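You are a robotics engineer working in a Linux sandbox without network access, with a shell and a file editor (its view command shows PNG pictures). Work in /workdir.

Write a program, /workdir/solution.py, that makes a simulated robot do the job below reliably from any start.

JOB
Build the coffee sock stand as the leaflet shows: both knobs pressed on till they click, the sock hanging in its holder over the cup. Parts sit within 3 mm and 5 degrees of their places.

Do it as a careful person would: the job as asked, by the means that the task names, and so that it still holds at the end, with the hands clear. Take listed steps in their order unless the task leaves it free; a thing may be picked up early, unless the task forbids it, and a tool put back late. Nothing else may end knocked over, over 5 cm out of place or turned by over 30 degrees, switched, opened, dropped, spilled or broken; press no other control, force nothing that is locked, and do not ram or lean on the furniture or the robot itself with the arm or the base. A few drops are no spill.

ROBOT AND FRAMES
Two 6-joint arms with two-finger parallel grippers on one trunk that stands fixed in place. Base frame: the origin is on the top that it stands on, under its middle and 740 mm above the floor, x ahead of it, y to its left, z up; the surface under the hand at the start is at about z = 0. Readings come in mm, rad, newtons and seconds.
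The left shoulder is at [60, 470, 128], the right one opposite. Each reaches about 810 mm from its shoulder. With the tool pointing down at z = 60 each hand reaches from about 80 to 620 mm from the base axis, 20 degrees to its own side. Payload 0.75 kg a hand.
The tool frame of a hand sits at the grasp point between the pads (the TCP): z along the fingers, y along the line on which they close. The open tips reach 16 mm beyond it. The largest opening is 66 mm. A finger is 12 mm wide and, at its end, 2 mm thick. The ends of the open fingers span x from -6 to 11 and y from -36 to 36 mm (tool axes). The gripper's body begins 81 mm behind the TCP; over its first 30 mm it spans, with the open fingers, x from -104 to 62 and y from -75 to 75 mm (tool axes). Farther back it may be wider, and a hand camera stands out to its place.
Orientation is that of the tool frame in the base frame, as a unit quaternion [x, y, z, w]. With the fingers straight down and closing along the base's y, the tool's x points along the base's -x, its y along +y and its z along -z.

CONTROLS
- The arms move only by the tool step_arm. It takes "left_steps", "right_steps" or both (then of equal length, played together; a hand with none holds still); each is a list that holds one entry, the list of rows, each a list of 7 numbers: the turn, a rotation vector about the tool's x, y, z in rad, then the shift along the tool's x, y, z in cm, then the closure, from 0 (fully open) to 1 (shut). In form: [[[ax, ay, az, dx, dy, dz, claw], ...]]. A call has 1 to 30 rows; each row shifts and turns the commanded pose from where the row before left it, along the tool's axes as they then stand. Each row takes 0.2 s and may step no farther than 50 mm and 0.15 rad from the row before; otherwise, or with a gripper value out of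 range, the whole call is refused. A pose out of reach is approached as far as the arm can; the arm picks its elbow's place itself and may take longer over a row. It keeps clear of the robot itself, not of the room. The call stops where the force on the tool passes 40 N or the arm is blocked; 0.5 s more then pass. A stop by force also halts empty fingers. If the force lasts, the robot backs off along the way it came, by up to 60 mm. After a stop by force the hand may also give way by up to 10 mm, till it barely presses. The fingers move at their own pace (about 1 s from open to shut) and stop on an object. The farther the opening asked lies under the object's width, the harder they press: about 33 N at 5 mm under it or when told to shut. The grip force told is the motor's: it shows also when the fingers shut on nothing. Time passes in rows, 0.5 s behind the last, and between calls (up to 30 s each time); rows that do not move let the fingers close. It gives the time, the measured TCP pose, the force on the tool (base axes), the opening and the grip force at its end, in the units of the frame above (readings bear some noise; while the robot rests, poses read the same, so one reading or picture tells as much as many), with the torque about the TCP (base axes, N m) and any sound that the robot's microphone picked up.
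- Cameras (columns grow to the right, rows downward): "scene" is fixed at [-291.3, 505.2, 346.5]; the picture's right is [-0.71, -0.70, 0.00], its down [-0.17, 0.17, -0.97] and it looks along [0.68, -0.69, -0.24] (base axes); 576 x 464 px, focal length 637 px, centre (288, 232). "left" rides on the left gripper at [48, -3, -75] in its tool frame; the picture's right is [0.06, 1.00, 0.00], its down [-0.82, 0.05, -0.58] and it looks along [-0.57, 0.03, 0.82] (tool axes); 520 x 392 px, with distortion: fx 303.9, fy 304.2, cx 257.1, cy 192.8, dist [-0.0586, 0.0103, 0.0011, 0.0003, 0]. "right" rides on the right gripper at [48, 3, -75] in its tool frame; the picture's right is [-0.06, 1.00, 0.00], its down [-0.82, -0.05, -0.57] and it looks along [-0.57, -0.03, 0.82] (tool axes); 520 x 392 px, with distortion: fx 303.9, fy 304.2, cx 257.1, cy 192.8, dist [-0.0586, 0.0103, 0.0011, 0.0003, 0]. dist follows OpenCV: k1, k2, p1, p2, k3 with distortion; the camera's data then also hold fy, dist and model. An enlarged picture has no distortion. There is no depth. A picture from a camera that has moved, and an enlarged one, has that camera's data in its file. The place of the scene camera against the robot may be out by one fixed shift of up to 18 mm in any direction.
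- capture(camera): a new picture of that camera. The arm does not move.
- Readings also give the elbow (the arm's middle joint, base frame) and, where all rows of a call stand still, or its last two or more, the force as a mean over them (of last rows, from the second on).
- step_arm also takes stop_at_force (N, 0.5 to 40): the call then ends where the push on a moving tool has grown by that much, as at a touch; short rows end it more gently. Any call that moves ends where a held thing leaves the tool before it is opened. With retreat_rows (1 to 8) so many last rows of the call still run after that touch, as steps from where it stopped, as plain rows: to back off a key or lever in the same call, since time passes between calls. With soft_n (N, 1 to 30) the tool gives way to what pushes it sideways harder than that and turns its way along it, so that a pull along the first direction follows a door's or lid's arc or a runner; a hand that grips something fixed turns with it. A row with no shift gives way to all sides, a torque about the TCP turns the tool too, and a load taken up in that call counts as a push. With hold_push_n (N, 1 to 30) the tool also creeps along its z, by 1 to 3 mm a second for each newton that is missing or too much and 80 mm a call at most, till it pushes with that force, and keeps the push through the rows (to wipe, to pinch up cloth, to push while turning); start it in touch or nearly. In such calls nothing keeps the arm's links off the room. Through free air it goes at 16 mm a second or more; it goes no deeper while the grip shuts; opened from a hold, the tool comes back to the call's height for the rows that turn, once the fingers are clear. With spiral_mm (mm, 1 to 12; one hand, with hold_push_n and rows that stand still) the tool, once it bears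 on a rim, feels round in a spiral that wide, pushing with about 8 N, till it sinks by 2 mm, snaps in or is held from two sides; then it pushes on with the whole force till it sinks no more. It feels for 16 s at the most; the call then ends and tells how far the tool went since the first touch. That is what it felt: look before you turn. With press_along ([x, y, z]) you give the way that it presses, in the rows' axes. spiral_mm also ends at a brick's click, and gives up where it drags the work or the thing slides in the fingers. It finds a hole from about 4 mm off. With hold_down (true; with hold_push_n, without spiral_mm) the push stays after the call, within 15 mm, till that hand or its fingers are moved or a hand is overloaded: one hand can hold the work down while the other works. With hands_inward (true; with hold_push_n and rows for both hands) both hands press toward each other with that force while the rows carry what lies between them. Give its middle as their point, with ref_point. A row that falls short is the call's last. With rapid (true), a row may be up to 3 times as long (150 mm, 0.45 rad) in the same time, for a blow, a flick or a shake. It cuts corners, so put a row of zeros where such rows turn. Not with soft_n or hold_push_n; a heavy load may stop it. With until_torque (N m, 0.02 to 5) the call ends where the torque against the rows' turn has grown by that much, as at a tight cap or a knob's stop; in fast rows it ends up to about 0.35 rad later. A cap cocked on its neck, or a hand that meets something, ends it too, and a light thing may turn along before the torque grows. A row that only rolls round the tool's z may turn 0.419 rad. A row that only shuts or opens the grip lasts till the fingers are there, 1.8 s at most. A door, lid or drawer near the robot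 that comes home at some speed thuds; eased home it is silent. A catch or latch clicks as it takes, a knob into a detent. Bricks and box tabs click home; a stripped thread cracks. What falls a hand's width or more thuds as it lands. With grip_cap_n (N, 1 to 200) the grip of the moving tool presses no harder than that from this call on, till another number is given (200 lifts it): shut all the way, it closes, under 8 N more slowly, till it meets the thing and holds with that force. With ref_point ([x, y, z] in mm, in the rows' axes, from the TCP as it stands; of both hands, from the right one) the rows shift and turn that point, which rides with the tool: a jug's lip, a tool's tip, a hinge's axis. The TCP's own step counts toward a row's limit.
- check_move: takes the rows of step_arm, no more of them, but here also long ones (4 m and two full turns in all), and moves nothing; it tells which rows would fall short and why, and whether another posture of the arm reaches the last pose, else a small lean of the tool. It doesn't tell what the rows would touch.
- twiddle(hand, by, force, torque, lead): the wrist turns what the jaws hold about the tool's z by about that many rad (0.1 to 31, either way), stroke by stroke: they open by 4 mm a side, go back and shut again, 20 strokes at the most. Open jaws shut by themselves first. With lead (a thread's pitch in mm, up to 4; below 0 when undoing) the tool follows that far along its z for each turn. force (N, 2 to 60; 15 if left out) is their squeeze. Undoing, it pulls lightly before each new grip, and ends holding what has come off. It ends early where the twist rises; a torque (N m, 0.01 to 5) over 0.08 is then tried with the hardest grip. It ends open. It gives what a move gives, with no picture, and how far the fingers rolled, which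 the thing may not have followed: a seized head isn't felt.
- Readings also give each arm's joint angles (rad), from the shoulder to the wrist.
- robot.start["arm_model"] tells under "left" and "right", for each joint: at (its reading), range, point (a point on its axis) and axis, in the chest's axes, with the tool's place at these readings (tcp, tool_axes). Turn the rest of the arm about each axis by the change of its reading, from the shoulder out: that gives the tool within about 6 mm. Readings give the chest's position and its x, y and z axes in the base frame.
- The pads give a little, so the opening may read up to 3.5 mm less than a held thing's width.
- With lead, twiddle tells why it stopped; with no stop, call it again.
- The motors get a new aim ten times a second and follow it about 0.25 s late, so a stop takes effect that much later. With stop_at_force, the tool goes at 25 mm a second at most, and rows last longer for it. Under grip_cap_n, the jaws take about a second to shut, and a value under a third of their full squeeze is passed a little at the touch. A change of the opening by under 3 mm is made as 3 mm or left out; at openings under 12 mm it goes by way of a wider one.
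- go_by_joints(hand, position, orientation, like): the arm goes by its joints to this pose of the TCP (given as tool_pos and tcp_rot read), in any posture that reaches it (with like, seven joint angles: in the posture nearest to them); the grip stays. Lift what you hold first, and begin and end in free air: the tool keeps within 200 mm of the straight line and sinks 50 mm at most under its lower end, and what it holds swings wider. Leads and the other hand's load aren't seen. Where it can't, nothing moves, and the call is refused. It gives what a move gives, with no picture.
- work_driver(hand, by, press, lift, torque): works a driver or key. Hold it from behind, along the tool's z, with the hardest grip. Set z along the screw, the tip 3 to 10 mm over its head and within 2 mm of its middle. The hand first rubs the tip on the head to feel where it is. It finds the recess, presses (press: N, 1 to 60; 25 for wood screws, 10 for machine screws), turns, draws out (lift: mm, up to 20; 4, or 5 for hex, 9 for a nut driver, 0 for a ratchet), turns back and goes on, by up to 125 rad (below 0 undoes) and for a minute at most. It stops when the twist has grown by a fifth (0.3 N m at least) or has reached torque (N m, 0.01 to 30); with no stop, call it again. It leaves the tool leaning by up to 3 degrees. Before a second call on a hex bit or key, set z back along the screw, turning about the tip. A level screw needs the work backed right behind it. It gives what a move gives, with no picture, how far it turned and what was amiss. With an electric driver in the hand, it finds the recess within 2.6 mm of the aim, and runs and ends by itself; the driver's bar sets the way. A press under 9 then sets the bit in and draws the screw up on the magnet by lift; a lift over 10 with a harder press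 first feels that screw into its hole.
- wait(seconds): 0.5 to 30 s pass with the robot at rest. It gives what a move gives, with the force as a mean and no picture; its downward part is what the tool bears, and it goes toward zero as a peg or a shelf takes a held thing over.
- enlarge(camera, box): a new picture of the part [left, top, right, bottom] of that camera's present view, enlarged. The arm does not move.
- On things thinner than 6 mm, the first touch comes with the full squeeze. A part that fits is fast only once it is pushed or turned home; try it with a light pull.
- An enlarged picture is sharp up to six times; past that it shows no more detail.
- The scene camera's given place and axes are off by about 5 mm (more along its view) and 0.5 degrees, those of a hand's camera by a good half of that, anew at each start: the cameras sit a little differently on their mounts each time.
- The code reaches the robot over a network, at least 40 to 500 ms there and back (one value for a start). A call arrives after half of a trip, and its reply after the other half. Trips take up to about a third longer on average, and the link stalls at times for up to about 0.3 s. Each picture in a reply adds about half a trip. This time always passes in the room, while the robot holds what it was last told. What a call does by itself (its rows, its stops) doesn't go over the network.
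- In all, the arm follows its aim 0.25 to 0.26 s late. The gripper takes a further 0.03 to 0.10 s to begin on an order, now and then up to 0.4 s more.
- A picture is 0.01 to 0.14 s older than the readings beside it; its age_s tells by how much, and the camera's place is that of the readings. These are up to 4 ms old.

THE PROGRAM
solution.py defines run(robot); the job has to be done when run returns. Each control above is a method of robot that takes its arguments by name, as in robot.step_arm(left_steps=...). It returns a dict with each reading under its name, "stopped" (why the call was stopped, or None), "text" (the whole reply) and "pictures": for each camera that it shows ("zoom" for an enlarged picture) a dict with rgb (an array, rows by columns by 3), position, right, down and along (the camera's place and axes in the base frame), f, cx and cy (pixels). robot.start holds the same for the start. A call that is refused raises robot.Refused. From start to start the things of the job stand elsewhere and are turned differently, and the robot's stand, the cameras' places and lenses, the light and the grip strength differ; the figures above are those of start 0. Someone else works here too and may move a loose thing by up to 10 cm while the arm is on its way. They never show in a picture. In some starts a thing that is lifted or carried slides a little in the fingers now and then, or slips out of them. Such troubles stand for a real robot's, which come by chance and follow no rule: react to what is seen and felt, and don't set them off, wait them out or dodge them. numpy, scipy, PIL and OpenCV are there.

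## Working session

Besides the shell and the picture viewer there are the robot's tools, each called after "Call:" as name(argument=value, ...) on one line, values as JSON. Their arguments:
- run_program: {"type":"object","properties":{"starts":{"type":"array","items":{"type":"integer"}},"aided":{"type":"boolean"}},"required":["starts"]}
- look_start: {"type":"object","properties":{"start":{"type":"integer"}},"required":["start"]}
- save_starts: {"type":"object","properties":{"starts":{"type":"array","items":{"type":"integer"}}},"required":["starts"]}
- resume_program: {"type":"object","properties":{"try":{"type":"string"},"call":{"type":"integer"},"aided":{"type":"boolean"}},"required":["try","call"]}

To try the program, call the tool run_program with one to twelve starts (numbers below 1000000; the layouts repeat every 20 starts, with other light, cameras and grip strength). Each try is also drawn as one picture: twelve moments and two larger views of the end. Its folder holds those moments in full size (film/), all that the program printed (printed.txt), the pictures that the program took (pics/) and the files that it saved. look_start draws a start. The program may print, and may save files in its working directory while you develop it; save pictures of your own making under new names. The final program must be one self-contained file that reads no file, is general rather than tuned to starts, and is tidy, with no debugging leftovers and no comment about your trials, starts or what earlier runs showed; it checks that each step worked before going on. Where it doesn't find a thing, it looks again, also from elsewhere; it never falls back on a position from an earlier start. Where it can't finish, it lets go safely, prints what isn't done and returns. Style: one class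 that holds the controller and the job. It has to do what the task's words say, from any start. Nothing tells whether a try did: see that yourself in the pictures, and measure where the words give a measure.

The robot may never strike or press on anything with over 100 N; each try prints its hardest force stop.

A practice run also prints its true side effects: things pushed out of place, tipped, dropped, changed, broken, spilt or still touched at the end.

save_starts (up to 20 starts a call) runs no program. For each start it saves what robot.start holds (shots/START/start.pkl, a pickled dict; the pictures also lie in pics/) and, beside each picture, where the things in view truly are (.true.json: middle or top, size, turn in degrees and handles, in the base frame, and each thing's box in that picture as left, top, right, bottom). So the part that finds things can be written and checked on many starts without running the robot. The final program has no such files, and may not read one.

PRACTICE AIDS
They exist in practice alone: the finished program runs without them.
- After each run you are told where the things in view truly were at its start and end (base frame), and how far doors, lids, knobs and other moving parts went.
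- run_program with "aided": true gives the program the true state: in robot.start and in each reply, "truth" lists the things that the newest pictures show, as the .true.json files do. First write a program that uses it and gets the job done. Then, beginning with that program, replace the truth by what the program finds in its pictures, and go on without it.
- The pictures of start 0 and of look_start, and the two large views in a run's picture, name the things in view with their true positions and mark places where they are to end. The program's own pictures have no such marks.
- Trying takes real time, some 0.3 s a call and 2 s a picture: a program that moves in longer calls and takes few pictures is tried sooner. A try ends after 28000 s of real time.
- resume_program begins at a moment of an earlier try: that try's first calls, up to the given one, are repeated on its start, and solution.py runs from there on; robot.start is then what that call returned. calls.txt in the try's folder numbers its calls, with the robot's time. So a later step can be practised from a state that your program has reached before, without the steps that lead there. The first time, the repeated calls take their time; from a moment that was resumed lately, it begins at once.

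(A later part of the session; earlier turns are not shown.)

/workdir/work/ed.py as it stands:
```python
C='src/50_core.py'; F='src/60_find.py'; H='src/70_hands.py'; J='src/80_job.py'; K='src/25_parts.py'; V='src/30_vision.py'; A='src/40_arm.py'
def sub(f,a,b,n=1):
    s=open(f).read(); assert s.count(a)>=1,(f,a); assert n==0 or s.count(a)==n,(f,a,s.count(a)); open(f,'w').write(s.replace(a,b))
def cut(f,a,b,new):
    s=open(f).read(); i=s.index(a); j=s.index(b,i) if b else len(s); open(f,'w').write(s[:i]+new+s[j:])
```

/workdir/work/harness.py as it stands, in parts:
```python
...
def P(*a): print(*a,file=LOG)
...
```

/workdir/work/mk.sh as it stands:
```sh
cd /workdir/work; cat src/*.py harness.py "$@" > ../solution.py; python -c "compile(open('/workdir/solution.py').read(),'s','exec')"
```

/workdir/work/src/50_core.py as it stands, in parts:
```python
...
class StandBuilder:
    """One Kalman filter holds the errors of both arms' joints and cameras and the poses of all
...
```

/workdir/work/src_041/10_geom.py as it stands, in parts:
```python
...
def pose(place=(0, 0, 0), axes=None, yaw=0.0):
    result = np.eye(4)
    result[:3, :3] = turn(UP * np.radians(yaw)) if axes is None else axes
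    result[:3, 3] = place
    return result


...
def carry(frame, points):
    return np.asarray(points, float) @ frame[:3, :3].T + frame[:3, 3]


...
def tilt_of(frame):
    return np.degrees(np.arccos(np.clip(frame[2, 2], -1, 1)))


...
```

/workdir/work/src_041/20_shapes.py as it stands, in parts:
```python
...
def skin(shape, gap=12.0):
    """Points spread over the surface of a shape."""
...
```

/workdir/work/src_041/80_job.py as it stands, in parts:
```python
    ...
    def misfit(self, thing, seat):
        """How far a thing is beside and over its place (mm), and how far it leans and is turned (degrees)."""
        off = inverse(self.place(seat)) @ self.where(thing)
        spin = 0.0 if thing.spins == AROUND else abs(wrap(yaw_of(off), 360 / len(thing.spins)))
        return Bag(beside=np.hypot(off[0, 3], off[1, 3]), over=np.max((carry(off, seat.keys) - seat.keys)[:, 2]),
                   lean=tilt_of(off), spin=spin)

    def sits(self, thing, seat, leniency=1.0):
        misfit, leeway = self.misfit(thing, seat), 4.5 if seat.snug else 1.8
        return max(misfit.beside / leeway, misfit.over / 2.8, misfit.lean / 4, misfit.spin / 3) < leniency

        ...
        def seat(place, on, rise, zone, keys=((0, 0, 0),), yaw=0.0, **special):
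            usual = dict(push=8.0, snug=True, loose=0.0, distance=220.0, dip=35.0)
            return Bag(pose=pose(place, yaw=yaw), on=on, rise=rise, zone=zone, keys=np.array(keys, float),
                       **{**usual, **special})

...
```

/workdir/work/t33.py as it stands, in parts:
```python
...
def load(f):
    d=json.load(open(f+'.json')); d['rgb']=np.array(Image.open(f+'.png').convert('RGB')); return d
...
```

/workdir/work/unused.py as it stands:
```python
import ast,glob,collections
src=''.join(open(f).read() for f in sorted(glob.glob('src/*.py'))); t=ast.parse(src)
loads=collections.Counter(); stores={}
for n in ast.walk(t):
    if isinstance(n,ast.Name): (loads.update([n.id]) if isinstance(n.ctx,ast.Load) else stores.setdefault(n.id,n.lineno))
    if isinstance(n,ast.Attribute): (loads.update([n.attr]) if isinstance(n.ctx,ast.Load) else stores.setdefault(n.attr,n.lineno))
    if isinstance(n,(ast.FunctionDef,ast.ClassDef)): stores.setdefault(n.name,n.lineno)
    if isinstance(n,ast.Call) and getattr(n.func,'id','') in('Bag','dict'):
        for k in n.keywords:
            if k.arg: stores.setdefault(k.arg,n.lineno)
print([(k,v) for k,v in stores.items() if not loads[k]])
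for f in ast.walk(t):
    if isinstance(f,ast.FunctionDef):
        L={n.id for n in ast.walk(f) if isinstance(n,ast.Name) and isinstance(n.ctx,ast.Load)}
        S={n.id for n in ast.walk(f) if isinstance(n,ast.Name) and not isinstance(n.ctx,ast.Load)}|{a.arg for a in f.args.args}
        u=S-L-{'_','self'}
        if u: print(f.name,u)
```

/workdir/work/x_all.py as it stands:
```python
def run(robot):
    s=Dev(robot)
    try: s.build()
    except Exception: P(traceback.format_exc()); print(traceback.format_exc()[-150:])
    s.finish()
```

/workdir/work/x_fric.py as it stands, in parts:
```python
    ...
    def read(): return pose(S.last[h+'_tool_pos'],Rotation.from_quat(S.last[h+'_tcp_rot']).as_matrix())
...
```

```bash
cd /workdir/work; python - <<'E'
from ed import *
sub(J,'''        return Bag(beside=np.hypot(off[0, 3], off[1, 3]), over=np.max((carry(off, seat.keys) - seat.keys)[:, 2]),
                   lean=tilt_of(off), spin=spin)
''','''        middle = (thing.skin.min(0) + thing.skin.max(0)) * [0.5, 0.5, 0]
        beside = max(np.linalg.norm(off[:2, 3]), 0.8 * np.linalg.norm((carry(off, middle) - middle)[:2]))
        return Bag(beside=beside, over=np.max((carry(off, seat.keys) - seat.keys)[:, 2]), lean=tilt_of(off), spin=spin)
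''')
sub(J,"4.5 if seat.snug else 1.8","4.5 if seat.snug else 1.7")
E
cat > x_turn.py <<'E'

# experiment: the first placing of cup and sock is turned without the program knowing
_seat,_let=StandBuilder.seat_load,StandBuilder.let_go; TURN={}
def seat_load(self,arm,seat,spin):
    n=arm.load.name; TURN['now']=0
    if n in('cup','sock') and n not in TURN:
        rng=np.random.default_rng(int(abs(self.robot.start['left_tool_pos'][0]*10+self.robot.start['right_tool_pos'][2]*1000))+len(n))
        TURN[n]=TURN['now']=rng.choice([-1,1])*rng.uniform(6,12); print('turn',n,round(TURN[n])); P('TURN',n,TURN[n])
    _seat(self,arm,seat,spin+TURN['now'])
def let_go(self,arm,frame): _let(self,arm,frame@pose(yaw=-TURN.pop('now',0)))
StandBuilder.seat_load,StandBuilder.let_go=seat_load,let_go
E
python unused.py; awk 'length>120' src/*.py; sh mk.sh x_all.py x_turn.py; export OMP_NUM_THREADS=1
(timeout 560 python fake.py 1 > /tmp/f1.txt 2>&1 &
timeout 560 python fake.py 3 drop:cup:25:2 move:knob:30:-40:150 > /tmp/f3.txt 2>&1 & wait); tail -n 12 /tmp/f1.txt /tmp/f3.txt
```

```text
[('run', 1967), ('__init__', 891), ('_', 673)]
==> /tmp/f1.txt <==
turn cup 6
turn sock 11
Mishap: the sock does not go into its place
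The stand is built.
calls 712 time 576 base [234. -52.   0.] -161
  post [75.2 -0.  31. ] 30 0.0;  post [-75.9  -0.2  31. ] 15 0.0;  knob [-76.1   1.4 217. ] -60 0.0;  knob [ 75.3   1.6 217. ] 165 0.0;  cup [ 0.9  0.7 30.5] 115 0.0;  holder [ -0.4  -0.1 207. ] 180 0.0;  sock [ -0.7  -0.6 218.7] 116 0.0;
==> /tmp/f3.txt <==
EVENT move:knob:30:-40:150 205
EVENT drop:cup:25:2 214
Mishap: the left arm was stopped: the held thing left the tool
turn cup -10
turn sock -8
The stand is built.
calls 732 time 662 base [236. -61.   0.] -161
  post [74.9 -0.1 30.9] 10 0.0;  post [-75.   -0.1  31. ] 10 0.0;  knob [-74.9   1.5 217. ] 100 0.0;  knob [ 75.    1.4 217. ] 96 0.0;  cup [ 1.   0.6 30.7] 116 0.0;  holder [ -0.1  -0.2 206.9] 180 0.0;  sock [ -0.4  -0.7 218.6] 116 0.0;
```

```bash
cd /workdir/work; sed -i 's/uniform(6,12)/uniform(6,9)/' x_turn.py; sh mk.sh x_all.py x_turn.py; rm -f ../runs/040*/kept.pkl
```

```text
(no output)
```

Call:
run_program(starts=[3021,3153,3229,172,176,177,179,186], aided=true)

```text
start 3021: the program ran to its end; ended at 1410 s after 838 calls; force stops 0; side effects: none; picture: runs/042_start3021/film.png
truly, at the start (base frame, mm): sock stand base middle [222.0, -8.0, 18.0], turned -174.0 degrees; turned post middle [298.0, 239.0, 121.0], turned -90.0 degrees; turned post middle [298.0, 164.0, 121.0], turned -90.0 degrees; sock holder middle [199.0, -292.0, 26.0], turned -79.0 degrees; coffee sock middle [310.0, -260.0, 71.0], turned -79.0 degrees; little enamel cup middle [193.0, 141.0, 39.0], turned -90.0 degrees; post knob middle [173.0, 249.0, 24.0], turned -90.0 degrees; post knob middle [231.0, 249.0, 24.0], turned -90.0 degrees; post board middle [238.0, 184.0, 15.0], turned -90.0 degrees; sock stand leaflet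 middle [518.0, 76.0, 133.0], turned -95.0 degrees; sock board middle [253.0, -282.0, 55.0], turned -79.0 degrees
truly, at the end (base frame, mm): sock stand base middle [241.0, -49.0, 18.0], turned -162.0 degrees; turned post middle [170.0, -72.0, 121.0], turned -133.0 degrees; turned post middle [312.0, -26.0, 121.0], turned -142.0 degrees; sock holder middle [241.0, -49.0, 211.0], turned 18.0 degrees; coffee sock middle [264.0, -73.0, 178.0], turned -44.0 degrees; little enamel cup middle [254.0, -61.0, 59.0], turned -47.0 degrees; post knob middle [170.0, -72.0, 231.0], turned 144.0 degrees; post knob middle [312.0, -26.0, 231.0], turned 28.0 degrees; sock board middle [252.0, -282.0, 55.0], turned -79.0 degrees; post board middle [238.0, 184.0, 15.0], turned -90.0 degrees; sock stand leaflet middle [518.0, 76.0, 133.0], turned -95.0 degrees
turn cup 8
turn sock -8
The stand is built.

start 3153: the program ran to its end; ended at 1047 s after 740 calls; force stops 0; side effects: none; picture: runs/042_start3153/film.png
truly, at the start (base frame, mm): sock stand base middle [290.0, 69.0, 18.0], turned 162.0 degrees; turned post middle [292.0, 332.0, 121.0], turned -91.0 degrees; turned post middle [291.0, 257.0, 121.0], turned -91.0 degrees; sock holder middle [184.0, -218.0, 26.0], turned -80.0 degrees; coffee sock middle [295.0, -186.0, 71.0], turned -80.0 degrees; little enamel cup middle [186.0, 235.0, 39.0], turned -91.0 degrees; post knob middle [246.0, 264.0, 24.0], turned -16.0 degrees; sock stand leaflet middle [554.0, 174.0, 133.0], turned -94.0 degrees; post board middle [232.0, 278.0, 15.0], turned -91.0 degrees; sock board middle [238.0, -209.0, 55.0], turned -80.0 degrees
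truly, at the end (base frame, mm): sock stand base middle [237.0, 40.0, 18.0], turned -163.0 degrees; turned post middle [165.0, 18.0, 121.0], turned -138.0 degrees; turned post middle [309.0, 61.0, 121.0], turned -148.0 degrees; sock holder middle [238.0, 40.0, 211.0], turned 17.0 degrees; coffee sock middle [261.0, 15.0, 178.0], turned -49.0 degrees; little enamel cup middle [251.0, 25.0, 59.0], turned -48.0 degrees; post knob middle [165.0, 18.0, 231.0], turned 31.0 degrees; post knob middle [309.0, 61.0, 231.0], turned -37.0 degrees; post board middle [231.0, 279.0, 15.0], turned -90.0 degrees; sock board middle [238.0, -209.0, 55.0], turned -80.0 degrees; sock stand leaflet middle [554.0, 174.0, 133.0], turned -94.0 degrees
turn cup -8
turn sock 6
The stand is built.

start 3229: the program ran to its end; ended at 1298 s after 880 calls; force stops 0; side effects: none; picture: runs/042_start3229/film.png
truly, at the start (base frame, mm): sock stand base middle [315.0, -45.0, 18.0], turned 137.0 degrees; turned post middle [400.0, 245.0, 121.0], turned -90.0 degrees; turned post middle [400.0, 170.0, 121.0], turned -90.0 degrees; sock holder middle [306.0, -313.0, 26.0], turned -80.0 degrees; coffee sock middle [417.0, -281.0, 71.0], turned -80.0 degrees; little enamel cup middle [295.0, 146.0, 39.0], turned -90.0 degrees; post knob middle [354.0, 144.0, 24.0], turned -4.0 degrees; post knob middle [305.0, 250.0, 24.0], turned 105.0 degrees; post board middle [340.0, 190.0, 15.0], turned -90.0 degrees; sock board middle [360.0, -303.0, 55.0], turned -80.0 degrees; sock stand leaflet middle [645.0, -43.0, 133.0], turned -81.0 degrees
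truly, at the end (base frame, mm): sock stand base middle [238.0, -71.0, 18.0], turned -163.0 degrees; turned post middle [166.0, -93.0, 121.0], turned -149.0 degrees; turned post middle [309.0, -49.0, 121.0], turned -166.0 degrees; sock holder middle [238.0, -71.0, 211.0], turned 17.0 degrees; coffee sock middle [260.0, -97.0, 178.0], turned -47.0 degrees; little enamel cup middle [252.0, -85.0, 59.0], turned -47.0 degrees; post knob middle [309.0, -49.0, 231.0], turned -115.0 degrees; post knob middle [166.0, -93.0, 231.0], turned -76.0 degrees; sock board middle [361.0, -303.0, 55.0], turned -80.0 degrees; post board middle [340.0, 190.0, 15.0], turned -90.0 degrees
turn cup 6
turn sock -7
The stand is built.

start 172: the program ran to its end; ended at 1206 s after 873 calls; force stops 0; side effects: none; picture: runs/042_start172/film.png
truly, at the start (base frame, mm): sock stand base middle [310.0, -87.0, 18.0], turned -180.0 degrees; turned post middle [400.0, 245.0, 121.0], turned -90.0 degrees; turned post middle [400.0, 170.0, 121.0], turned -90.0 degrees; sock holder middle [314.0, -322.0, 26.0], turned -77.0 degrees; coffee sock middle [423.0, -285.0, 71.0], turned -77.0 degrees; little enamel cup middle [295.0, 146.0, 39.0], turned -90.0 degrees; post knob middle [284.0, 231.0, 24.0], turned 83.0 degrees; post knob middle [373.0, 121.0, 24.0], turned -58.0 degrees; post board middle [340.0, 190.0, 15.0], turned -90.0 degrees; sock board middle [367.0, -310.0, 55.0], turned -77.0 degrees; sock stand leaflet middle [647.0, -89.0, 133.0], turned -96.0 degrees
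truly, at the end (base frame, mm): sock stand base middle [252.0, -77.0, 18.0], turned -162.0 degrees; turned post middle [181.0, -100.0, 121.0], turned -132.0 degrees; turned post middle [323.0, -54.0, 121.0], turned -138.0 degrees; sock holder middle [252.0, -78.0, 211.0], turned -162.0 degrees; coffee sock middle [276.0, -102.0, 178.0], turned -45.0 degrees; little enamel cup middle [264.0, -91.0, 59.0], turned -48.0 degrees; post knob middle [181.0, -100.0, 231.0], turned -80.0 degrees; post knob middle [323.0, -54.0, 231.0], turned -144.0 degrees; sock board middle [367.0, -310.0, 55.0], turned -77.0 degrees; post board middle [340.0, 190.0, 15.0], turned -90.0 degrees
turn cup -9
Mishap: the left arm was stopped: stopped in row 1 (right hand): the held thing left the tool; the commanded pose is now the measured one
turn sock -8
The stand is built.

start 176: the program ran to its end; ended at 1380 s after 930 calls; force stops 0; side effects: none; picture: runs/042_start176/film.png
truly, at the start (base frame, mm): sock stand base middle [290.0, -53.0, 18.0], turned 51.0 degrees; turned post middle [400.0, 245.0, 121.0], turned -90.0 degrees; turned post middle [400.0, 170.0, 121.0], turned -90.0 degrees; sock holder middle [295.0, -300.0, 26.0], turned -90.0 degrees; coffee sock middle [410.0, -289.0, 71.0], turned -90.0 degrees; little enamel cup middle [295.0, 146.0, 39.0], turned -90.0 degrees; post knob middle [275.0, 255.0, 24.0], turned -90.0 degrees; post knob middle [355.0, 177.0, 24.0], turned 121.0 degrees; post board middle [340.0, 190.0, 15.0], turned -90.0 degrees; sock board middle [350.0, -300.0, 55.0], turned -90.0 degrees; sock stand leaflet middle [630.0, 12.0, 133.0], turned -90.0 degrees
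truly, at the end (base frame, mm): sock stand base middle [240.0, -54.0, 18.0], turned 19.0 degrees; turned post middle [170.0, -79.0, 121.0], turned -143.0 degrees; turned post middle [311.0, -30.0, 121.0], turned -145.0 degrees; sock holder middle [240.0, -54.0, 211.0], turned 19.0 degrees; coffee sock middle [265.0, -77.0, 178.0], turned -45.0 degrees; little enamel cup middle [252.0, -68.0, 59.0], turned -48.0 degrees; post knob middle [170.0, -79.0, 231.0], turned -7.0 degrees; post knob middle [311.0, -30.0, 231.0], turned 41.0 degrees; sock board middle [350.0, -300.0, 55.0], turned -90.0 degrees; post board middle [340.0, 190.0, 15.0], turned -90.0 degrees
truly, parts that move: brown mailer right outer wall turns from 90 (shut) to 0 (open) degrees: 0 at the start, 0 to 0 on the way, 0 at the end
turn cup -7
turn sock 6
The stand is built.

start 177: the program ran to its end; ended at 1081 s after 774 calls; force stops 0; side effects: none; picture: runs/042_start177/film.png
truly, at the start (base frame, mm): sock stand base middle [355.0, -28.0, 18.0], turned -167.0 degrees; turned post middle [408.0, 230.0, 121.0], turned -98.0 degrees; turned post middle [398.0, 156.0, 121.0], turned -98.0 degrees; sock holder middle [286.0, -290.0, 26.0], turned -95.0 degrees; coffee sock middle [402.0, -289.0, 71.0], turned -95.0 degrees; little enamel cup middle [300.0, 143.0, 39.0], turned 76.0 degrees; post knob middle [286.0, 257.0, 24.0], turned -98.0 degrees; post knob middle [343.0, 249.0, 24.0], turned -98.0 degrees; post board middle [342.0, 184.0, 15.0], turned -98.0 degrees; sock board middle [341.0, -295.0, 55.0], turned -95.0 degrees; sock stand leaflet middle [674.0, -76.0, 133.0], turned -99.0 degrees
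truly, at the end (base frame, mm): sock stand base middle [235.0, -51.0, 18.0], turned -161.0 degrees; turned post middle [164.0, -75.0, 121.0], turned -143.0 degrees; turned post middle [306.0, -27.0, 121.0], turned -154.0 degrees; sock holder middle [234.0, -51.0, 211.0], turned 19.0 degrees; coffee sock middle [258.0, -75.0, 178.0], turned -44.0 degrees; little enamel cup middle [248.0, -65.0, 59.0], turned -46.0 degrees; post knob middle [164.0, -75.0, 231.0], turned 89.0 degrees; post knob middle [306.0, -27.0, 231.0], turned 3.0 degrees; sock board middle [341.0, -295.0, 55.0], turned -95.0 degrees; post board middle [340.0, 184.0, 15.0], turned -97.0 degrees
turn cup 7
turn sock -7
The stand is built.

start 179: the program ran to its end; ended at 1538 s after 906 calls; force stops 0; side effects: none; picture: runs/042_start179/film.png
truly, at the start (base frame, mm): sock stand base middle [308.0, -14.0, 18.0], turned 4.0 degrees; turned post middle [357.0, 284.0, 121.0], turned -90.0 degrees; turned post middle [357.0, 209.0, 121.0], turned -90.0 degrees; sock holder middle [246.0, -282.0, 26.0], turned -69.0 degrees; coffee sock middle [349.0, -230.0, 71.0], turned -69.0 degrees; little enamel cup middle [287.0, 182.0, 39.0], turned -109.0 degrees; post knob middle [233.0, 295.0, 24.0], turned -90.0 degrees; post knob middle [291.0, 294.0, 24.0], turned -90.0 degrees; post board middle [297.0, 229.0, 15.0], turned -90.0 degrees; sock board middle [297.0, -262.0, 55.0], turned -69.0 degrees; sock stand leaflet middle [584.0, 51.0, 133.0], turned -85.0 degrees
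truly, at the end (base frame, mm): sock stand base middle [247.0, -25.0, 18.0], turned 12.0 degrees; turned post middle [174.0, -42.0, 121.0], turned -139.0 degrees; turned post middle [321.0, -10.0, 121.0], turned -160.0 degrees; sock holder middle [247.0, -26.0, 211.0], turned 12.0 degrees; coffee sock middle [268.0, -51.0, 178.0], turned -50.0 degrees; little enamel cup middle [259.0, -41.0, 59.0], turned -50.0 degrees; post knob middle [174.0, -42.0, 231.0], turned -1.0 degrees; post knob middle [321.0, -10.0, 231.0], turned 16.0 degrees; sock board middle [297.0, -262.0, 55.0], turned -69.0 degrees; post board middle [297.0, 229.0, 15.0], turned -90.0 degrees
Mishap: the right arm was stopped: stopped in row 1 (left hand): the held thing left the tool; the commanded pose is now the measured one
turn cup -9
turn sock -7
The stand is built.

start 186: the program ran to its end; ended at 1303 s after 845 calls; force stops 0; side effects: none; picture: runs/042_start186/film.png
truly, at the start (base frame, mm): sock stand base middle [277.0, -52.0, 18.0], turned -38.0 degrees; turned post middle [358.0, 238.0, 121.0], turned -90.0 degrees; turned post middle [358.0, 163.0, 121.0], turned -90.0 degrees; sock holder middle [255.0, -304.0, 26.0], turned -87.0 degrees; coffee sock middle [370.0, -286.0, 71.0], turned -87.0 degrees; little enamel cup middle [253.0, 139.0, 39.0], turned -90.0 degrees; post knob middle [232.0, 230.0, 24.0], turned 113.0 degrees; post knob middle [313.0, 189.0, 24.0], turned -106.0 degrees; post board middle [298.0, 183.0, 15.0], turned -90.0 degrees; sock board middle [310.0, -301.0, 55.0], turned -87.0 degrees; sock stand leaflet middle [630.0, -16.0, 133.0], turned -78.0 degrees
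truly, at the end (base frame, mm): sock stand base middle [235.0, -56.0, 18.0], turned 18.0 degrees; turned post middle [164.0, -78.0, 121.0], turned -133.0 degrees; turned post middle [307.0, -33.0, 121.0], turned -149.0 degrees; sock holder middle [235.0, -56.0, 211.0], turned 17.0 degrees; coffee sock middle [258.0, -79.0, 178.0], turned -46.0 degrees; little enamel cup middle [248.0, -71.0, 59.0], turned -49.0 degrees; post knob middle [164.0, -79.0, 231.0], turned -44.0 degrees; post knob middle [307.0, -33.0, 231.0], turned 179.0 degrees; sock board middle [310.0, -301.0, 55.0], turned -87.0 degrees; post board middle [298.0, 184.0, 15.0], turned -90.0 degrees
turn cup -8
turn sock -6
The stand is built.
```

```bash
cd /workdir/work; python ev.py 042; cat src/*.py > ../solution.py; rm -rf src_043; cp -r src src_043; python unused.py; wc ../solution.py; python -c "import ast;ast.parse(open('/workdir/solution.py').read())"
```

```text
172 DONE  post 0.4,0.4 z121,121 knob 0.4,0.4 z231,231 hold 1.0/+0 z211 cup 0.5/-1 z59 sock 1.3/+2 z178 | b:50+36+4 p1:68 p2:152 cup:60+61+14 h:27+66 k1:82 k2:78 s:62+69+15 end:23
176 DONE  post 0.6,0.3 z121,121 knob 0.6,0.3 z231,231 hold 0.5/+0 z211 cup 0.7/-2 z59 sock 1.4/+1 z178 | b:85+38+4 p1:65 p2:56 cup:53+68+70+64+14 h:88 k1:77 k2:91 s:54+60+14 end:23
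177 DONE  post 0.4,0.4 z121,121 knob 0.4,0.4 z231,231 hold 1.0/+0 z211 cup 0.7/+0 z59 sock 1.3/+2 z178 | b:51+39+4 p1:71 p2:85 cup:66+69+14 h:59 k1:78 k2:73 s:58+64+14 end:23
179 DONE  post 0.7,0.3 z121,121 knob 0.7,0.3 z231,231 hold 0.5/+0 z211 cup 1.2/+3 z59 sock 0.9/+3 z178 | b:64+40+4 p1:66 p2:74 cup:32+61+65+78+14 h:70 k1:86 k2:88 s:56+65+14 end:23
186 DONE  post 0.8,0.6 z121,121 knob 0.2,0.6 z231,231 hold 0.5/-1 z211 cup 1.5/-2 z59 sock 1.0/+1 z178 | b:48+37+30+4 p1:68 p2:74 cup:63+62+14 h:55 k1:90 k2:83 s:51+60+63+14 end:23
021 DONE  post 0.4,0.4 z121,121 knob 0.4,0.4 z231,231 hold 0.0/+0 z211 cup 1.6/+0 z59 sock 1.3/+3 z178 | b:70+39+4 p1:64 p2:58 cup:55+68+65+14 h:68 k1:75 k2:82 s:56+77+14 end:23
153 DONE  post 0.4,0.7 z121,121 knob 0.4,0.7 z231,231 hold 1.1/+0 z211 cup 1.9/+0 z59 sock 2.1/-1 z178 | b:69+32+4 p1:61 p2:55 cup:55+64+14 h:61 k1:79 k2:73 s:57+73+14 end:23
229 DONE  post 0.1,0.4 z121,121 knob 0.4,0.1 z231,231 hold 0.3/+0 z211 cup 1.8/+1 z59 sock 1.6/+1 z178 | b:59+37+35+4 p1:94 p2:66 cup:63+75+14 h:56 k1:72 k2:83 s:56+61+62+14 end:23
[('run', 1967), ('__init__', 891), ('_', 673)]
  1970  12799 104213 ../solution.py
```

Call:
run_program(starts=[4005,4026,4047,4070,4092,4116,4137,4159,4161,4188,4213,4234])

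```text
start 4005: the program ran to its end; ended at 1224 s after 714 calls; force stops 0; side effects: none; picture: runs/043_start4005/film.png
truly, at the start (base frame, mm): sock stand base middle [339.0, -23.0, 18.0], turned -171.0 degrees; turned post middle [400.0, 245.0, 121.0], turned -90.0 degrees; turned post middle [400.0, 170.0, 121.0], turned -90.0 degrees; sock holder middle [297.0, -302.0, 26.0], turned -89.0 degrees; coffee sock middle [412.0, -289.0, 71.0], turned -89.0 degrees; little enamel cup middle [295.0, 146.0, 39.0], turned -90.0 degrees; post knob middle [275.0, 255.0, 24.0], turned -90.0 degrees; post knob middle [328.0, 241.0, 24.0], turned 39.0 degrees; post board middle [340.0, 190.0, 15.0], turned -90.0 degrees; sock board middle [352.0, -301.0, 55.0], turned -89.0 degrees; sock stand leaflet middle [636.0, -96.0, 133.0], turned -95.0 degrees
truly, at the end (base frame, mm): sock stand base middle [239.0, -52.0, 18.0], turned -164.0 degrees; turned post middle [166.0, -73.0, 121.0], turned -149.0 degrees; turned post middle [310.0, -32.0, 121.0], turned -153.0 degrees; sock holder middle [238.0, -53.0, 211.0], turned 16.0 degrees; coffee sock middle [262.0, -78.0, 178.0], turned -47.0 degrees; little enamel cup middle [251.0, -66.0, 59.0], turned -48.0 degrees; post knob middle [166.0, -73.0, 231.0], turned 104.0 degrees; post knob middle [311.0, -32.0, 231.0], turned 149.0 degrees; sock board middle [352.0, -301.0, 55.0], turned -89.0 degrees; post board middle [340.0, 190.0, 15.0], turned -90.0 degrees
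truly, parts that move: brown mailer left inner wall turns from 90 (shut) to 0 (open) degrees: 0 at the start, 0 to 0 on the way, 0 at the end
The stand is built.

start 4026: the program ran to its end; ended at 1118 s after 654 calls; force stops 0; side effects: none; picture: runs/043_start4026/film.png
truly, at the start (base frame, mm): sock stand base middle [277.0, -52.0, 18.0], turned -38.0 degrees; turned post middle [358.0, 238.0, 121.0], turned -90.0 degrees; turned post middle [358.0, 163.0, 121.0], turned -90.0 degrees; sock holder middle [255.0, -304.0, 26.0], turned -87.0 degrees; coffee sock middle [370.0, -286.0, 71.0], turned -87.0 degrees; little enamel cup middle [253.0, 139.0, 39.0], turned -90.0 degrees; post knob middle [232.0, 230.0, 24.0], turned 113.0 degrees; post knob middle [313.0, 189.0, 24.0], turned -106.0 degrees; post board middle [298.0, 183.0, 15.0], turned -90.0 degrees; sock board middle [310.0, -301.0, 55.0], turned -87.0 degrees; sock stand leaflet middle [630.0, -16.0, 133.0], turned -78.0 degrees; board middle [300.0, 420.0, -103.0], turned -90.0 degrees
truly, at the end (base frame, mm): sock stand base middle [237.0, -56.0, 18.0], turned 17.0 degrees; turned post middle [165.0, -79.0, 121.0], turned -136.0 degrees; turned post middle [308.0, -34.0, 121.0], turned -148.0 degrees; sock holder middle [236.0, -56.0, 211.0], turned 17.0 degrees; coffee sock middle [260.0, -82.0, 178.0], turned -47.0 degrees; little enamel cup middle [249.0, -71.0, 59.0], turned -48.0 degrees; post knob middle [165.0, -79.0, 231.0], turned -150.0 degrees; post knob middle [308.0, -34.0, 231.0], turned 169.0 degrees; sock board middle [310.0, -301.0, 55.0], turned -87.0 degrees; post board middle [298.0, 183.0, 15.0], turned -90.0 degrees
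The stand is built.

start 4047: the program ran to its end; ended at 1226 s after 755 calls; force stops 0; side effects: none; picture: runs/043_start4047/film.png
truly, at the start (base frame, mm): sock stand base middle [351.0, -73.0, 18.0], turned 21.0 degrees; turned post middle [400.0, 245.0, 121.0], turned -90.0 degrees; turned post middle [400.0, 170.0, 121.0], turned -90.0 degrees; sock holder middle [295.0, -300.0, 26.0], turned -90.0 degrees; coffee sock middle [410.0, -289.0, 71.0], turned -90.0 degrees; little enamel cup middle [272.0, 138.0, 39.0], turned -108.0 degrees; post knob middle [275.0, 255.0, 24.0], turned -90.0 degrees; post knob middle [357.0, 203.0, 24.0], turned -75.0 degrees; post board middle [340.0, 190.0, 15.0], turned -90.0 degrees; sock board middle [350.0, -300.0, 55.0], turned -90.0 degrees; sock stand leaflet middle [648.0, -99.0, 133.0], turned -74.0 degrees
truly, at the end (base frame, mm): sock stand base middle [238.0, -57.0, 18.0], turned 19.0 degrees; turned post middle [167.0, -82.0, 121.0], turned -129.0 degrees; turned post middle [308.0, -32.0, 121.0], turned -160.0 degrees; sock holder middle [237.0, -57.0, 211.0], turned 19.0 degrees; coffee sock middle [261.0, -82.0, 178.0], turned -45.0 degrees; little enamel cup middle [251.0, -70.0, 59.0], turned -45.0 degrees; post knob middle [167.0, -82.0, 231.0], turned 108.0 degrees; post knob middle [308.0, -32.0, 231.0], turned -159.0 degrees; sock board middle [349.0, -300.0, 55.0], turned -90.0 degrees; post board middle [340.0, 190.0, 15.0], turned -90.0 degrees
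The stand is built.

start 4070: the program ran to its end; ended at 1011 s after 676 calls; force stops 0; side effects: none; picture: runs/043_start4070/film.png
truly, at the start (base frame, mm): sock stand base middle [273.0, -11.0, 18.0], turned -29.0 degrees; turned post middle [350.0, 295.0, 121.0], turned -90.0 degrees; turned post middle [350.0, 220.0, 121.0], turned -90.0 degrees; sock holder middle [221.0, -289.0, 26.0], turned -87.0 degrees; coffee sock middle [351.0, -297.0, 68.0], turned 78.0 degrees; little enamel cup middle [245.0, 196.0, 39.0], turned -90.0 degrees; post knob middle [235.0, 277.0, 24.0], turned -77.0 degrees; post knob middle [283.0, 305.0, 24.0], turned -90.0 degrees; post board middle [290.0, 240.0, 15.0], turned -90.0 degrees; sock board middle [276.0, -286.0, 55.0], turned -87.0 degrees; sock stand leaflet middle [607.0, 101.0, 133.0], turned -91.0 degrees; brown mailer middle [300.0, 0.0, -106.0], turned -90.0 degrees
truly, at the end (base frame, mm): sock stand base middle [243.0, -21.0, 18.0], turned 17.0 degrees; turned post middle [171.0, -43.0, 121.0], turned -135.0 degrees; turned post middle [315.0, 1.0, 121.0], turned -143.0 degrees; sock holder middle [243.0, -21.0, 211.0], turned 17.0 degrees; coffee sock middle [265.0, -44.0, 178.0], turned -48.0 degrees; little enamel cup middle [255.0, -34.0, 59.0], turned -46.0 degrees; post knob middle [315.0, 1.0, 231.0], turned 157.0 degrees; post knob middle [171.0, -43.0, 231.0], turned 6.0 degrees; sock board middle [275.0, -286.0, 55.0], turned -87.0 degrees; post board middle [290.0, 240.0, 15.0], turned -90.0 degrees
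The stand is built.

start 4092: the program ran to its end; ended at 1225 s after 731 calls; force stops 0; side effects: none; picture: runs/043_start4092/film.png
truly, at the start (base frame, mm): sock stand base middle [310.0, -87.0, 18.0], turned -180.0 degrees; turned post middle [400.0, 245.0, 121.0], turned -90.0 degrees; turned post middle [400.0, 170.0, 121.0], turned -90.0 degrees; sock holder middle [314.0, -322.0, 26.0], turned -77.0 degrees; coffee sock middle [423.0, -285.0, 71.0], turned -77.0 degrees; little enamel cup middle [295.0, 146.0, 39.0], turned -90.0 degrees; post knob middle [284.0, 231.0, 24.0], turned 83.0 degrees; post knob middle [373.0, 121.0, 24.0], turned -58.0 degrees; post board middle [340.0, 190.0, 15.0], turned -90.0 degrees; sock board middle [367.0, -310.0, 55.0], turned -77.0 degrees; sock stand leaflet middle [647.0, -89.0, 133.0], turned -96.0 degrees
truly, at the end (base frame, mm): sock stand base middle [250.0, -77.0, 18.0], turned -161.0 degrees; turned post middle [179.0, -101.0, 121.0], turned -133.0 degrees; turned post middle [321.0, -53.0, 121.0], turned -164.0 degrees; sock holder middle [250.0, -77.0, 211.0], turned 19.0 degrees; coffee sock middle [273.0, -102.0, 178.0], turned -46.0 degrees; little enamel cup middle [262.0, -91.0, 59.0], turned -45.0 degrees; post knob middle [179.0, -101.0, 231.0], turned -77.0 degrees; post knob middle [321.0, -53.0, 231.0], turned -167.0 degrees; sock board middle [366.0, -310.0, 55.0], turned -77.0 degrees; post board middle [340.0, 190.0, 15.0], turned -90.0 degrees
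The stand is built.

start 4116: the program ran to its end; ended at 1186 s after 689 calls; force stops 0; side effects: none; picture: runs/043_start4116/film.png
truly, at the start (base frame, mm): sock stand base middle [290.0, -53.0, 18.0], turned 51.0 degrees; turned post middle [400.0, 245.0, 121.0], turned -90.0 degrees; turned post middle [400.0, 170.0, 121.0], turned -90.0 degrees; sock holder middle [295.0, -300.0, 26.0], turned -90.0 degrees; coffee sock middle [410.0, -288.0, 71.0], turned -90.0 degrees; little enamel cup middle [295.0, 146.0, 39.0], turned -90.0 degrees; post knob middle [275.0, 255.0, 24.0], turned -90.0 degrees; post knob middle [355.0, 177.0, 24.0], turned 121.0 degrees; post board middle [340.0, 190.0, 15.0], turned -90.0 degrees; sock board middle [350.0, -300.0, 55.0], turned -90.0 degrees; sock stand leaflet middle [630.0, 13.0, 133.0], turned -90.0 degrees
truly, at the end (base frame, mm): sock stand base middle [237.0, -58.0, 18.0], turned 19.0 degrees; turned post middle [166.0, -83.0, 121.0], turned -147.0 degrees; turned post middle [308.0, -34.0, 121.0], turned -127.0 degrees; sock holder middle [237.0, -58.0, 211.0], turned 19.0 degrees; coffee sock middle [262.0, -82.0, 178.0], turned -44.0 degrees; little enamel cup middle [250.0, -73.0, 59.0], turned -46.0 degrees; post knob middle [166.0, -83.0, 231.0], turned 98.0 degrees; post knob middle [308.0, -34.0, 231.0], turned 19.0 degrees; sock board middle [350.0, -300.0, 55.0], turned -90.0 degrees; post board middle [340.0, 190.0, 15.0], turned -90.0 degrees
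The stand is built.

start 4137: the program ran to its end; ended at 1825 s after 992 calls; force stops 0; side effects: none; picture: runs/043_start4137/film.png
truly, at the start (base frame, mm): sock stand base middle [355.0, -28.0, 18.0], turned -167.0 degrees; turned post middle [408.0, 230.0, 121.0], turned -98.0 degrees; turned post middle [398.0, 156.0, 121.0], turned -98.0 degrees; sock holder middle [286.0, -290.0, 26.0], turned -95.0 degrees; coffee sock middle [402.0, -289.0, 71.0], turned -95.0 degrees; little enamel cup middle [300.0, 143.0, 39.0], turned 76.0 degrees; post knob middle [286.0, 257.0, 24.0], turned -98.0 degrees; post knob middle [343.0, 249.0, 24.0], turned -98.0 degrees; post board middle [342.0, 184.0, 15.0], turned -98.0 degrees; sock board middle [341.0, -295.0, 55.0], turned -95.0 degrees; sock stand leaflet middle [674.0, -76.0, 133.0], turned -99.0 degrees
truly, at the end (base frame, mm): sock stand base middle [229.0, -50.0, 18.0], turned -160.0 degrees; turned post middle [158.0, -76.0, 121.0], turned -137.0 degrees; turned post middle [299.0, -24.0, 121.0], turned -176.0 degrees; sock holder middle [229.0, -50.0, 211.0], turned 20.0 degrees; coffee sock middle [253.0, -74.0, 178.0], turned -44.0 degrees; little enamel cup middle [242.0, -63.0, 59.0], turned -43.0 degrees; post knob middle [158.0, -76.0, 231.0], turned 96.0 degrees; post knob middle [300.0, -24.0, 231.0], turned 10.0 degrees; sock board middle [341.0, -295.0, 55.0], turned -95.0 degrees; post board middle [342.0, 184.0, 15.0], turned -98.0 degrees
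Mishap: the left arm was stopped: stopped in row 7 (left hand): the held thing left the tool; the commanded pose is now the measured one
The stand is built.

start 4159: the program ran to its end; ended at 1127 s after 801 calls; force stops 0; side effects: none; picture: runs/043_start4159/film.png
truly, at the start (base frame, mm): sock stand base middle [308.0, -14.0, 18.0], turned 4.0 degrees; turned post middle [357.0, 284.0, 121.0], turned -90.0 degrees; turned post middle [357.0, 209.0, 121.0], turned -90.0 degrees; sock holder middle [246.0, -282.0, 26.0], turned -69.0 degrees; coffee sock middle [349.0, -230.0, 71.0], turned -69.0 degrees; little enamel cup middle [287.0, 182.0, 39.0], turned -109.0 degrees; post knob middle [233.0, 295.0, 24.0], turned -90.0 degrees; post knob middle [291.0, 294.0, 24.0], turned -90.0 degrees; post board middle [297.0, 229.0, 15.0], turned -90.0 degrees; sock stand leaflet middle [584.0, 51.0, 133.0], turned -85.0 degrees; sock board middle [297.0, -262.0, 55.0], turned -69.0 degrees
truly, at the end (base frame, mm): sock stand base middle [239.0, -24.0, 18.0], turned 17.0 degrees; turned post middle [167.0, -46.0, 121.0], turned -150.0 degrees; turned post middle [310.0, -1.0, 121.0], turned -147.0 degrees; sock holder middle [239.0, -24.0, 211.0], turned 17.0 degrees; coffee sock middle [263.0, -48.0, 178.0], turned -46.0 degrees; little enamel cup middle [251.0, -39.0, 59.0], turned -50.0 degrees; post knob middle [167.0, -46.0, 231.0], turned 121.0 degrees; post knob middle [310.0, -1.0, 231.0], turned 3.0 degrees; sock board middle [297.0, -262.0, 55.0], turned -69.0 degrees; post board middle [297.0, 229.0, 15.0], turned -90.0 degrees
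truly, parts that move: brown mailer left inner wall turns from 90 (shut) to 0 (open) degrees: 0 at the start, 0 to 0 on the way, 0 at the end
Mishap: the base is no longer where it was
The stand is built.

start 4161: the program ran to its end; ended at 1315 s after 874 calls; force stops 0; side effects: none; picture: runs/043_start4161/film.png
truly, at the start (base frame, mm): sock stand base middle [222.0, -8.0, 18.0], turned -174.0 degrees; turned post middle [298.0, 239.0, 121.0], turned -90.0 degrees; turned post middle [298.0, 164.0, 121.0], turned -90.0 degrees; sock holder middle [199.0, -292.0, 26.0], turned -79.0 degrees; coffee sock middle [310.0, -260.0, 71.0], turned -79.0 degrees; little enamel cup middle [193.0, 141.0, 39.0], turned -90.0 degrees; post knob middle [173.0, 249.0, 24.0], turned -90.0 degrees; post knob middle [231.0, 249.0, 24.0], turned -90.0 degrees; post board middle [238.0, 184.0, 15.0], turned -90.0 degrees; sock stand leaflet middle [518.0, 76.0, 133.0], turned -95.0 degrees; sock board middle [253.0, -282.0, 55.0], turned -79.0 degrees
truly, at the end (base frame, mm): sock stand base middle [242.0, -48.0, 18.0], turned -162.0 degrees; turned post middle [170.0, -71.0, 121.0], turned -132.0 degrees; turned post middle [313.0, -24.0, 121.0], turned -143.0 degrees; sock holder middle [242.0, -47.0, 211.0], turned 18.0 degrees; coffee sock middle [265.0, -70.0, 178.0], turned -45.0 degrees; little enamel cup middle [256.0, -61.0, 59.0], turned -46.0 degrees; post knob middle [170.0, -71.0, 231.0], turned 124.0 degrees; post knob middle [313.0, -24.0, 231.0], turned 39.0 degrees; sock board middle [253.0, -282.0, 55.0], turned -79.0 degrees; post board middle [238.0, 184.0, 15.0], turned -90.0 degrees; sock stand leaflet middle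 [518.0, 76.0, 133.0], turned -95.0 degrees
Mishap: the knob is no longer where it was
The stand is built.

start 4188: the program ran to its end; ended at 1190 s after 796 calls; force stops 1, the hardest at 40 N; side effects: none; picture: runs/043_start4188/film.png
truly, at the start (base frame, mm): sock stand base middle [278.0, -46.0, 18.0], turned 58.0 degrees; turned post middle [350.0, 245.0, 121.0], turned -90.0 degrees; turned post middle [350.0, 170.0, 121.0], turned -90.0 degrees; sock holder middle [244.0, -289.0, 26.0], turned -90.0 degrees; coffee sock middle [359.0, -278.0, 71.0], turned -90.0 degrees; little enamel cup middle [262.0, 168.0, 39.0], turned 105.0 degrees; post knob middle [225.0, 255.0, 24.0], turned -90.0 degrees; post knob middle [283.0, 255.0, 24.0], turned -90.0 degrees; post board middle [290.0, 190.0, 15.0], turned -90.0 degrees; sock board middle [299.0, -289.0, 55.0], turned -90.0 degrees; sock stand leaflet middle [630.0, -11.0, 133.0], turned -91.0 degrees
truly, at the end (base frame, mm): sock stand base middle [242.0, -41.0, 18.0], turned 19.0 degrees; turned post middle [171.0, -66.0, 121.0], turned -132.0 degrees; turned post middle [313.0, -17.0, 121.0], turned -147.0 degrees; sock holder middle [242.0, -41.0, 211.0], turned 19.0 degrees; coffee sock middle [267.0, -65.0, 178.0], turned -43.0 degrees; little enamel cup middle [256.0, -54.0, 59.0], turned -44.0 degrees; post knob middle [171.0, -66.0, 231.0], turned 120.0 degrees; post knob middle [313.0, -17.0, 231.0], turned 8.0 degrees; sock board middle [299.0, -289.0, 55.0], turned -90.0 degrees; post board middle [290.0, 190.0, 15.0], turned -90.0 degrees
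Mishap: the right arm was stopped: stopped in row 2 (right hand): the force on the tool passed its limit at 40 N (the readings are from after the stop); the commanded pose is now the measured one
The stand is built.

start 4213: the program ran to its end; ended at 1153 s after 817 calls; force stops 0; side effects: none; picture: runs/043_start4213/film.png
truly, at the start (base frame, mm): sock stand base middle [290.0, 69.0, 18.0], turned 162.0 degrees; turned post middle [292.0, 332.0, 121.0], turned -91.0 degrees; turned post middle [291.0, 257.0, 121.0], turned -91.0 degrees; sock holder middle [184.0, -218.0, 26.0], turned -80.0 degrees; coffee sock middle [295.0, -186.0, 71.0], turned -80.0 degrees; little enamel cup middle [186.0, 235.0, 39.0], turned -91.0 degrees; post knob middle [217.0, 312.0, 24.0], turned 74.0 degrees; post knob middle [246.0, 264.0, 24.0], turned -16.0 degrees; post board middle [232.0, 278.0, 15.0], turned -91.0 degrees; sock board middle [238.0, -209.0, 55.0], turned -80.0 degrees; sock stand leaflet middle [554.0, 174.0, 133.0], turned -94.0 degrees
truly, at the end (base frame, mm): sock stand base middle [234.0, 38.0, 18.0], turned -165.0 degrees; turned post middle [162.0, 18.0, 121.0], turned -138.0 degrees; turned post middle [306.0, 59.0, 121.0], turned -149.0 degrees; sock holder middle [234.0, 39.0, 211.0], turned 16.0 degrees; coffee sock middle [258.0, 14.0, 178.0], turned -48.0 degrees; little enamel cup middle [247.0, 24.0, 59.0], turned -49.0 degrees; post knob middle [306.0, 59.0, 231.0], turned 67.0 degrees; post knob middle [162.0, 18.0, 231.0], turned -69.0 degrees; post board middle [232.0, 278.0, 15.0], turned -91.0 degrees; sock board middle [238.0, -209.0, 55.0], turned -80.0 degrees; sock stand leaflet middle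 [554.0, 174.0, 133.0], turned -94.0 degrees
The stand is built.

start 4234: the program ran to its end; ended at 1161 s after 748 calls; force stops 0; side effects: none; picture: runs/043_start4234/film.png
truly, at the start (base frame, mm): sock stand base middle [337.0, -99.0, 18.0], turned 142.0 degrees; turned post middle [354.0, 182.0, 121.0], turned -94.0 degrees; turned post middle [350.0, 107.0, 121.0], turned -94.0 degrees; sock holder middle [252.0, -343.0, 26.0], turned -91.0 degrees; coffee sock middle [368.0, -334.0, 71.0], turned -91.0 degrees; little enamel cup middle [274.0, 113.0, 39.0], turned -125.0 degrees; post knob middle [230.0, 200.0, 24.0], turned -94.0 degrees; post knob middle [288.0, 196.0, 24.0], turned -94.0 degrees; post board middle [291.0, 131.0, 15.0], turned -94.0 degrees; sock board middle [307.0, -344.0, 55.0], turned -91.0 degrees; sock stand leaflet middle [635.0, 0.0, 133.0], turned -79.0 degrees
truly, at the end (base frame, mm): sock stand base middle [232.0, -107.0, 18.0], turned -169.0 degrees; turned post middle [159.0, -122.0, 121.0], turned -142.0 degrees; turned post middle [306.0, -92.0, 121.0], turned -156.0 degrees; sock holder middle [232.0, -107.0, 211.0], turned 11.0 degrees; coffee sock middle [253.0, -134.0, 178.0], turned -52.0 degrees; little enamel cup middle [244.0, -120.0, 59.0], turned -52.0 degrees; post knob middle [159.0, -122.0, 231.0], turned 111.0 degrees; post knob middle [306.0, -92.0, 231.0], turned 113.0 degrees; sock board middle [307.0, -344.0, 55.0], turned -91.0 degrees; post board middle [291.0, 131.0, 15.0], turned -94.0 degrees
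Mishap: the base is no longer where it was
The stand is built.
```

```bash
cd /workdir/work; cat ends.py; python ends.py <<E
4005 239 -52 -164 166 -73 310 -32 238 -53 16 262 -78 -47 251 -66 -48
4026 237 -56 17 165 -79 308 -34 236 -56 17 260 -82 -47 249 -71 -48
4047 238 -57 19 167 -82 308 -32 237 -57 19 261 -82 -45 251 -70 -45
4070 243 -21 17 171 -43 315 1 243 -21 17 265 -44 -48 255 -34 -46
4092 250 -77 -161 179 -101 321 -53 250 -77 19 273 -102 -46 262 -91 -45
4116 237 -58 19 166 -83 308 -34 237 -58 19 262 -82 -44 250 -73 -46
4137 229 -50 -160 158 -76 299 -24 229 -50 20 253 -74 -44 242 -63 -43
4159 239 -24 17 167 -46 310 -1 239 -24 17 263 -48 -46 251 -39 -50
4161 242 -48 -162 170 -71 313 -24 242 -47 18 265 -70 -45 256 -61 -46
4188 242 -41 19 171 -66 313 -17 242 -41 19 267 -65 -43 256 -54 -44
4213 234 38 -165 162 18 306 59 234 39 16 258 14 -48 247 24 -49
4234 232 -107 -169 159 -122 306 -92 232 -107 11 253 -134 -52 244 -120 -52
E
grep -n -i "force on the tool passed" -B6 -A6 ../runs/043_start4188/calls.txt | cut -c1-260 | head -40; ls ../runs/043_start4188
```

```text
"""rows: start  base x y yaw  post x y  post x y  holder x y yaw  sock x y yaw  cup x y yaw"""
import sys,numpy as np
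d=lambda a: np.array([np.cos(np.radians(a)),np.sin(np.radians(a))]); w=lambda a,p=360:(a+p/2)%p-p/2
for l in sys.stdin:
    v=np.array(l.split(),float)
    if not len(v): continue
    b,p,q,h,s,c=v[1:4],v[4:6],v[6:8],v[8:11],v[11:14],v[14:17]
    yaw=w(np.degrees(np.arctan2(*(q-p)[::-1])),180); m=(b[:2]+p+q)/3
    print('%d holder %.1f/%+.1f  cup %.1f/%+.1f  sock %.1f/%+.1f'%(v[0],np.linalg.norm(h[:2]-m),w(h[2]-yaw,180),np.linalg.norm(c[:2]-18.5*d(c[2])-m),w(c[2]-yaw+65),np.linalg.norm(s[:2]-33.5*d(s[2])-m),w(s[2]-yaw+65)),
      ' middles: cup %.1f sock %.1f'%(np.linalg.norm(c[:2]-18.5*d(yaw-65)-m),np.linalg.norm(s[:2]-33.5*d(yaw-65)-m)))
4005 holder 0.7/+0.1  cup 0.3/+1.1  sock 1.4/+2.1  middles: cup 0.6 sock 1.8
4026 holder 0.7/-0.5  cup 0.9/-0.5  sock 1.3/+0.5  middles: cup 1.0 sock 1.2
4047 holder 0.7/-0.5  cup 0.3/+0.5  sock 1.4/+0.5  middles: cup 0.4 sock 1.1
4070 holder 0.0/+0.0  cup 0.9/+2.0  sock 1.9/+0.0  middles: cup 0.8 sock 1.9
4092 holder 0.0/+0.3  cup 1.4/+1.3  sock 0.9/+0.3  middles: cup 1.0 sock 0.8
4116 holder 0.3/-0.0  cup 1.4/-0.0  sock 1.0/+2.0  middles: cup 1.4 sock 1.8
4137 holder 0.3/-0.2  cup 0.4/+1.8  sock 0.8/+0.8  middles: cup 0.2 sock 0.7
4159 holder 0.5/-0.5  cup 1.2/-2.5  sock 1.1/+1.5  middles: cup 1.7 sock 1.8
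4161 holder 0.7/-0.2  cup 1.5/+0.8  sock 1.4/+1.8  middles: cup 1.7 sock 2.1
4188 holder 0.3/-0.0  cup 0.7/+2.0  sock 1.0/+3.0  middles: cup 1.3 sock 1.8
4213 holder 0.7/+0.1  cup 0.9/+0.1  sock 1.7/+1.1  middles: cup 1.0 sock 2.3
4234 holder 0.3/-0.5  cup 1.6/+1.5  sock 0.6/+1.5  middles: cup 2.0 sock 0.7
calls.txt
film
film.png
pics
printed.txt
solution.py
```

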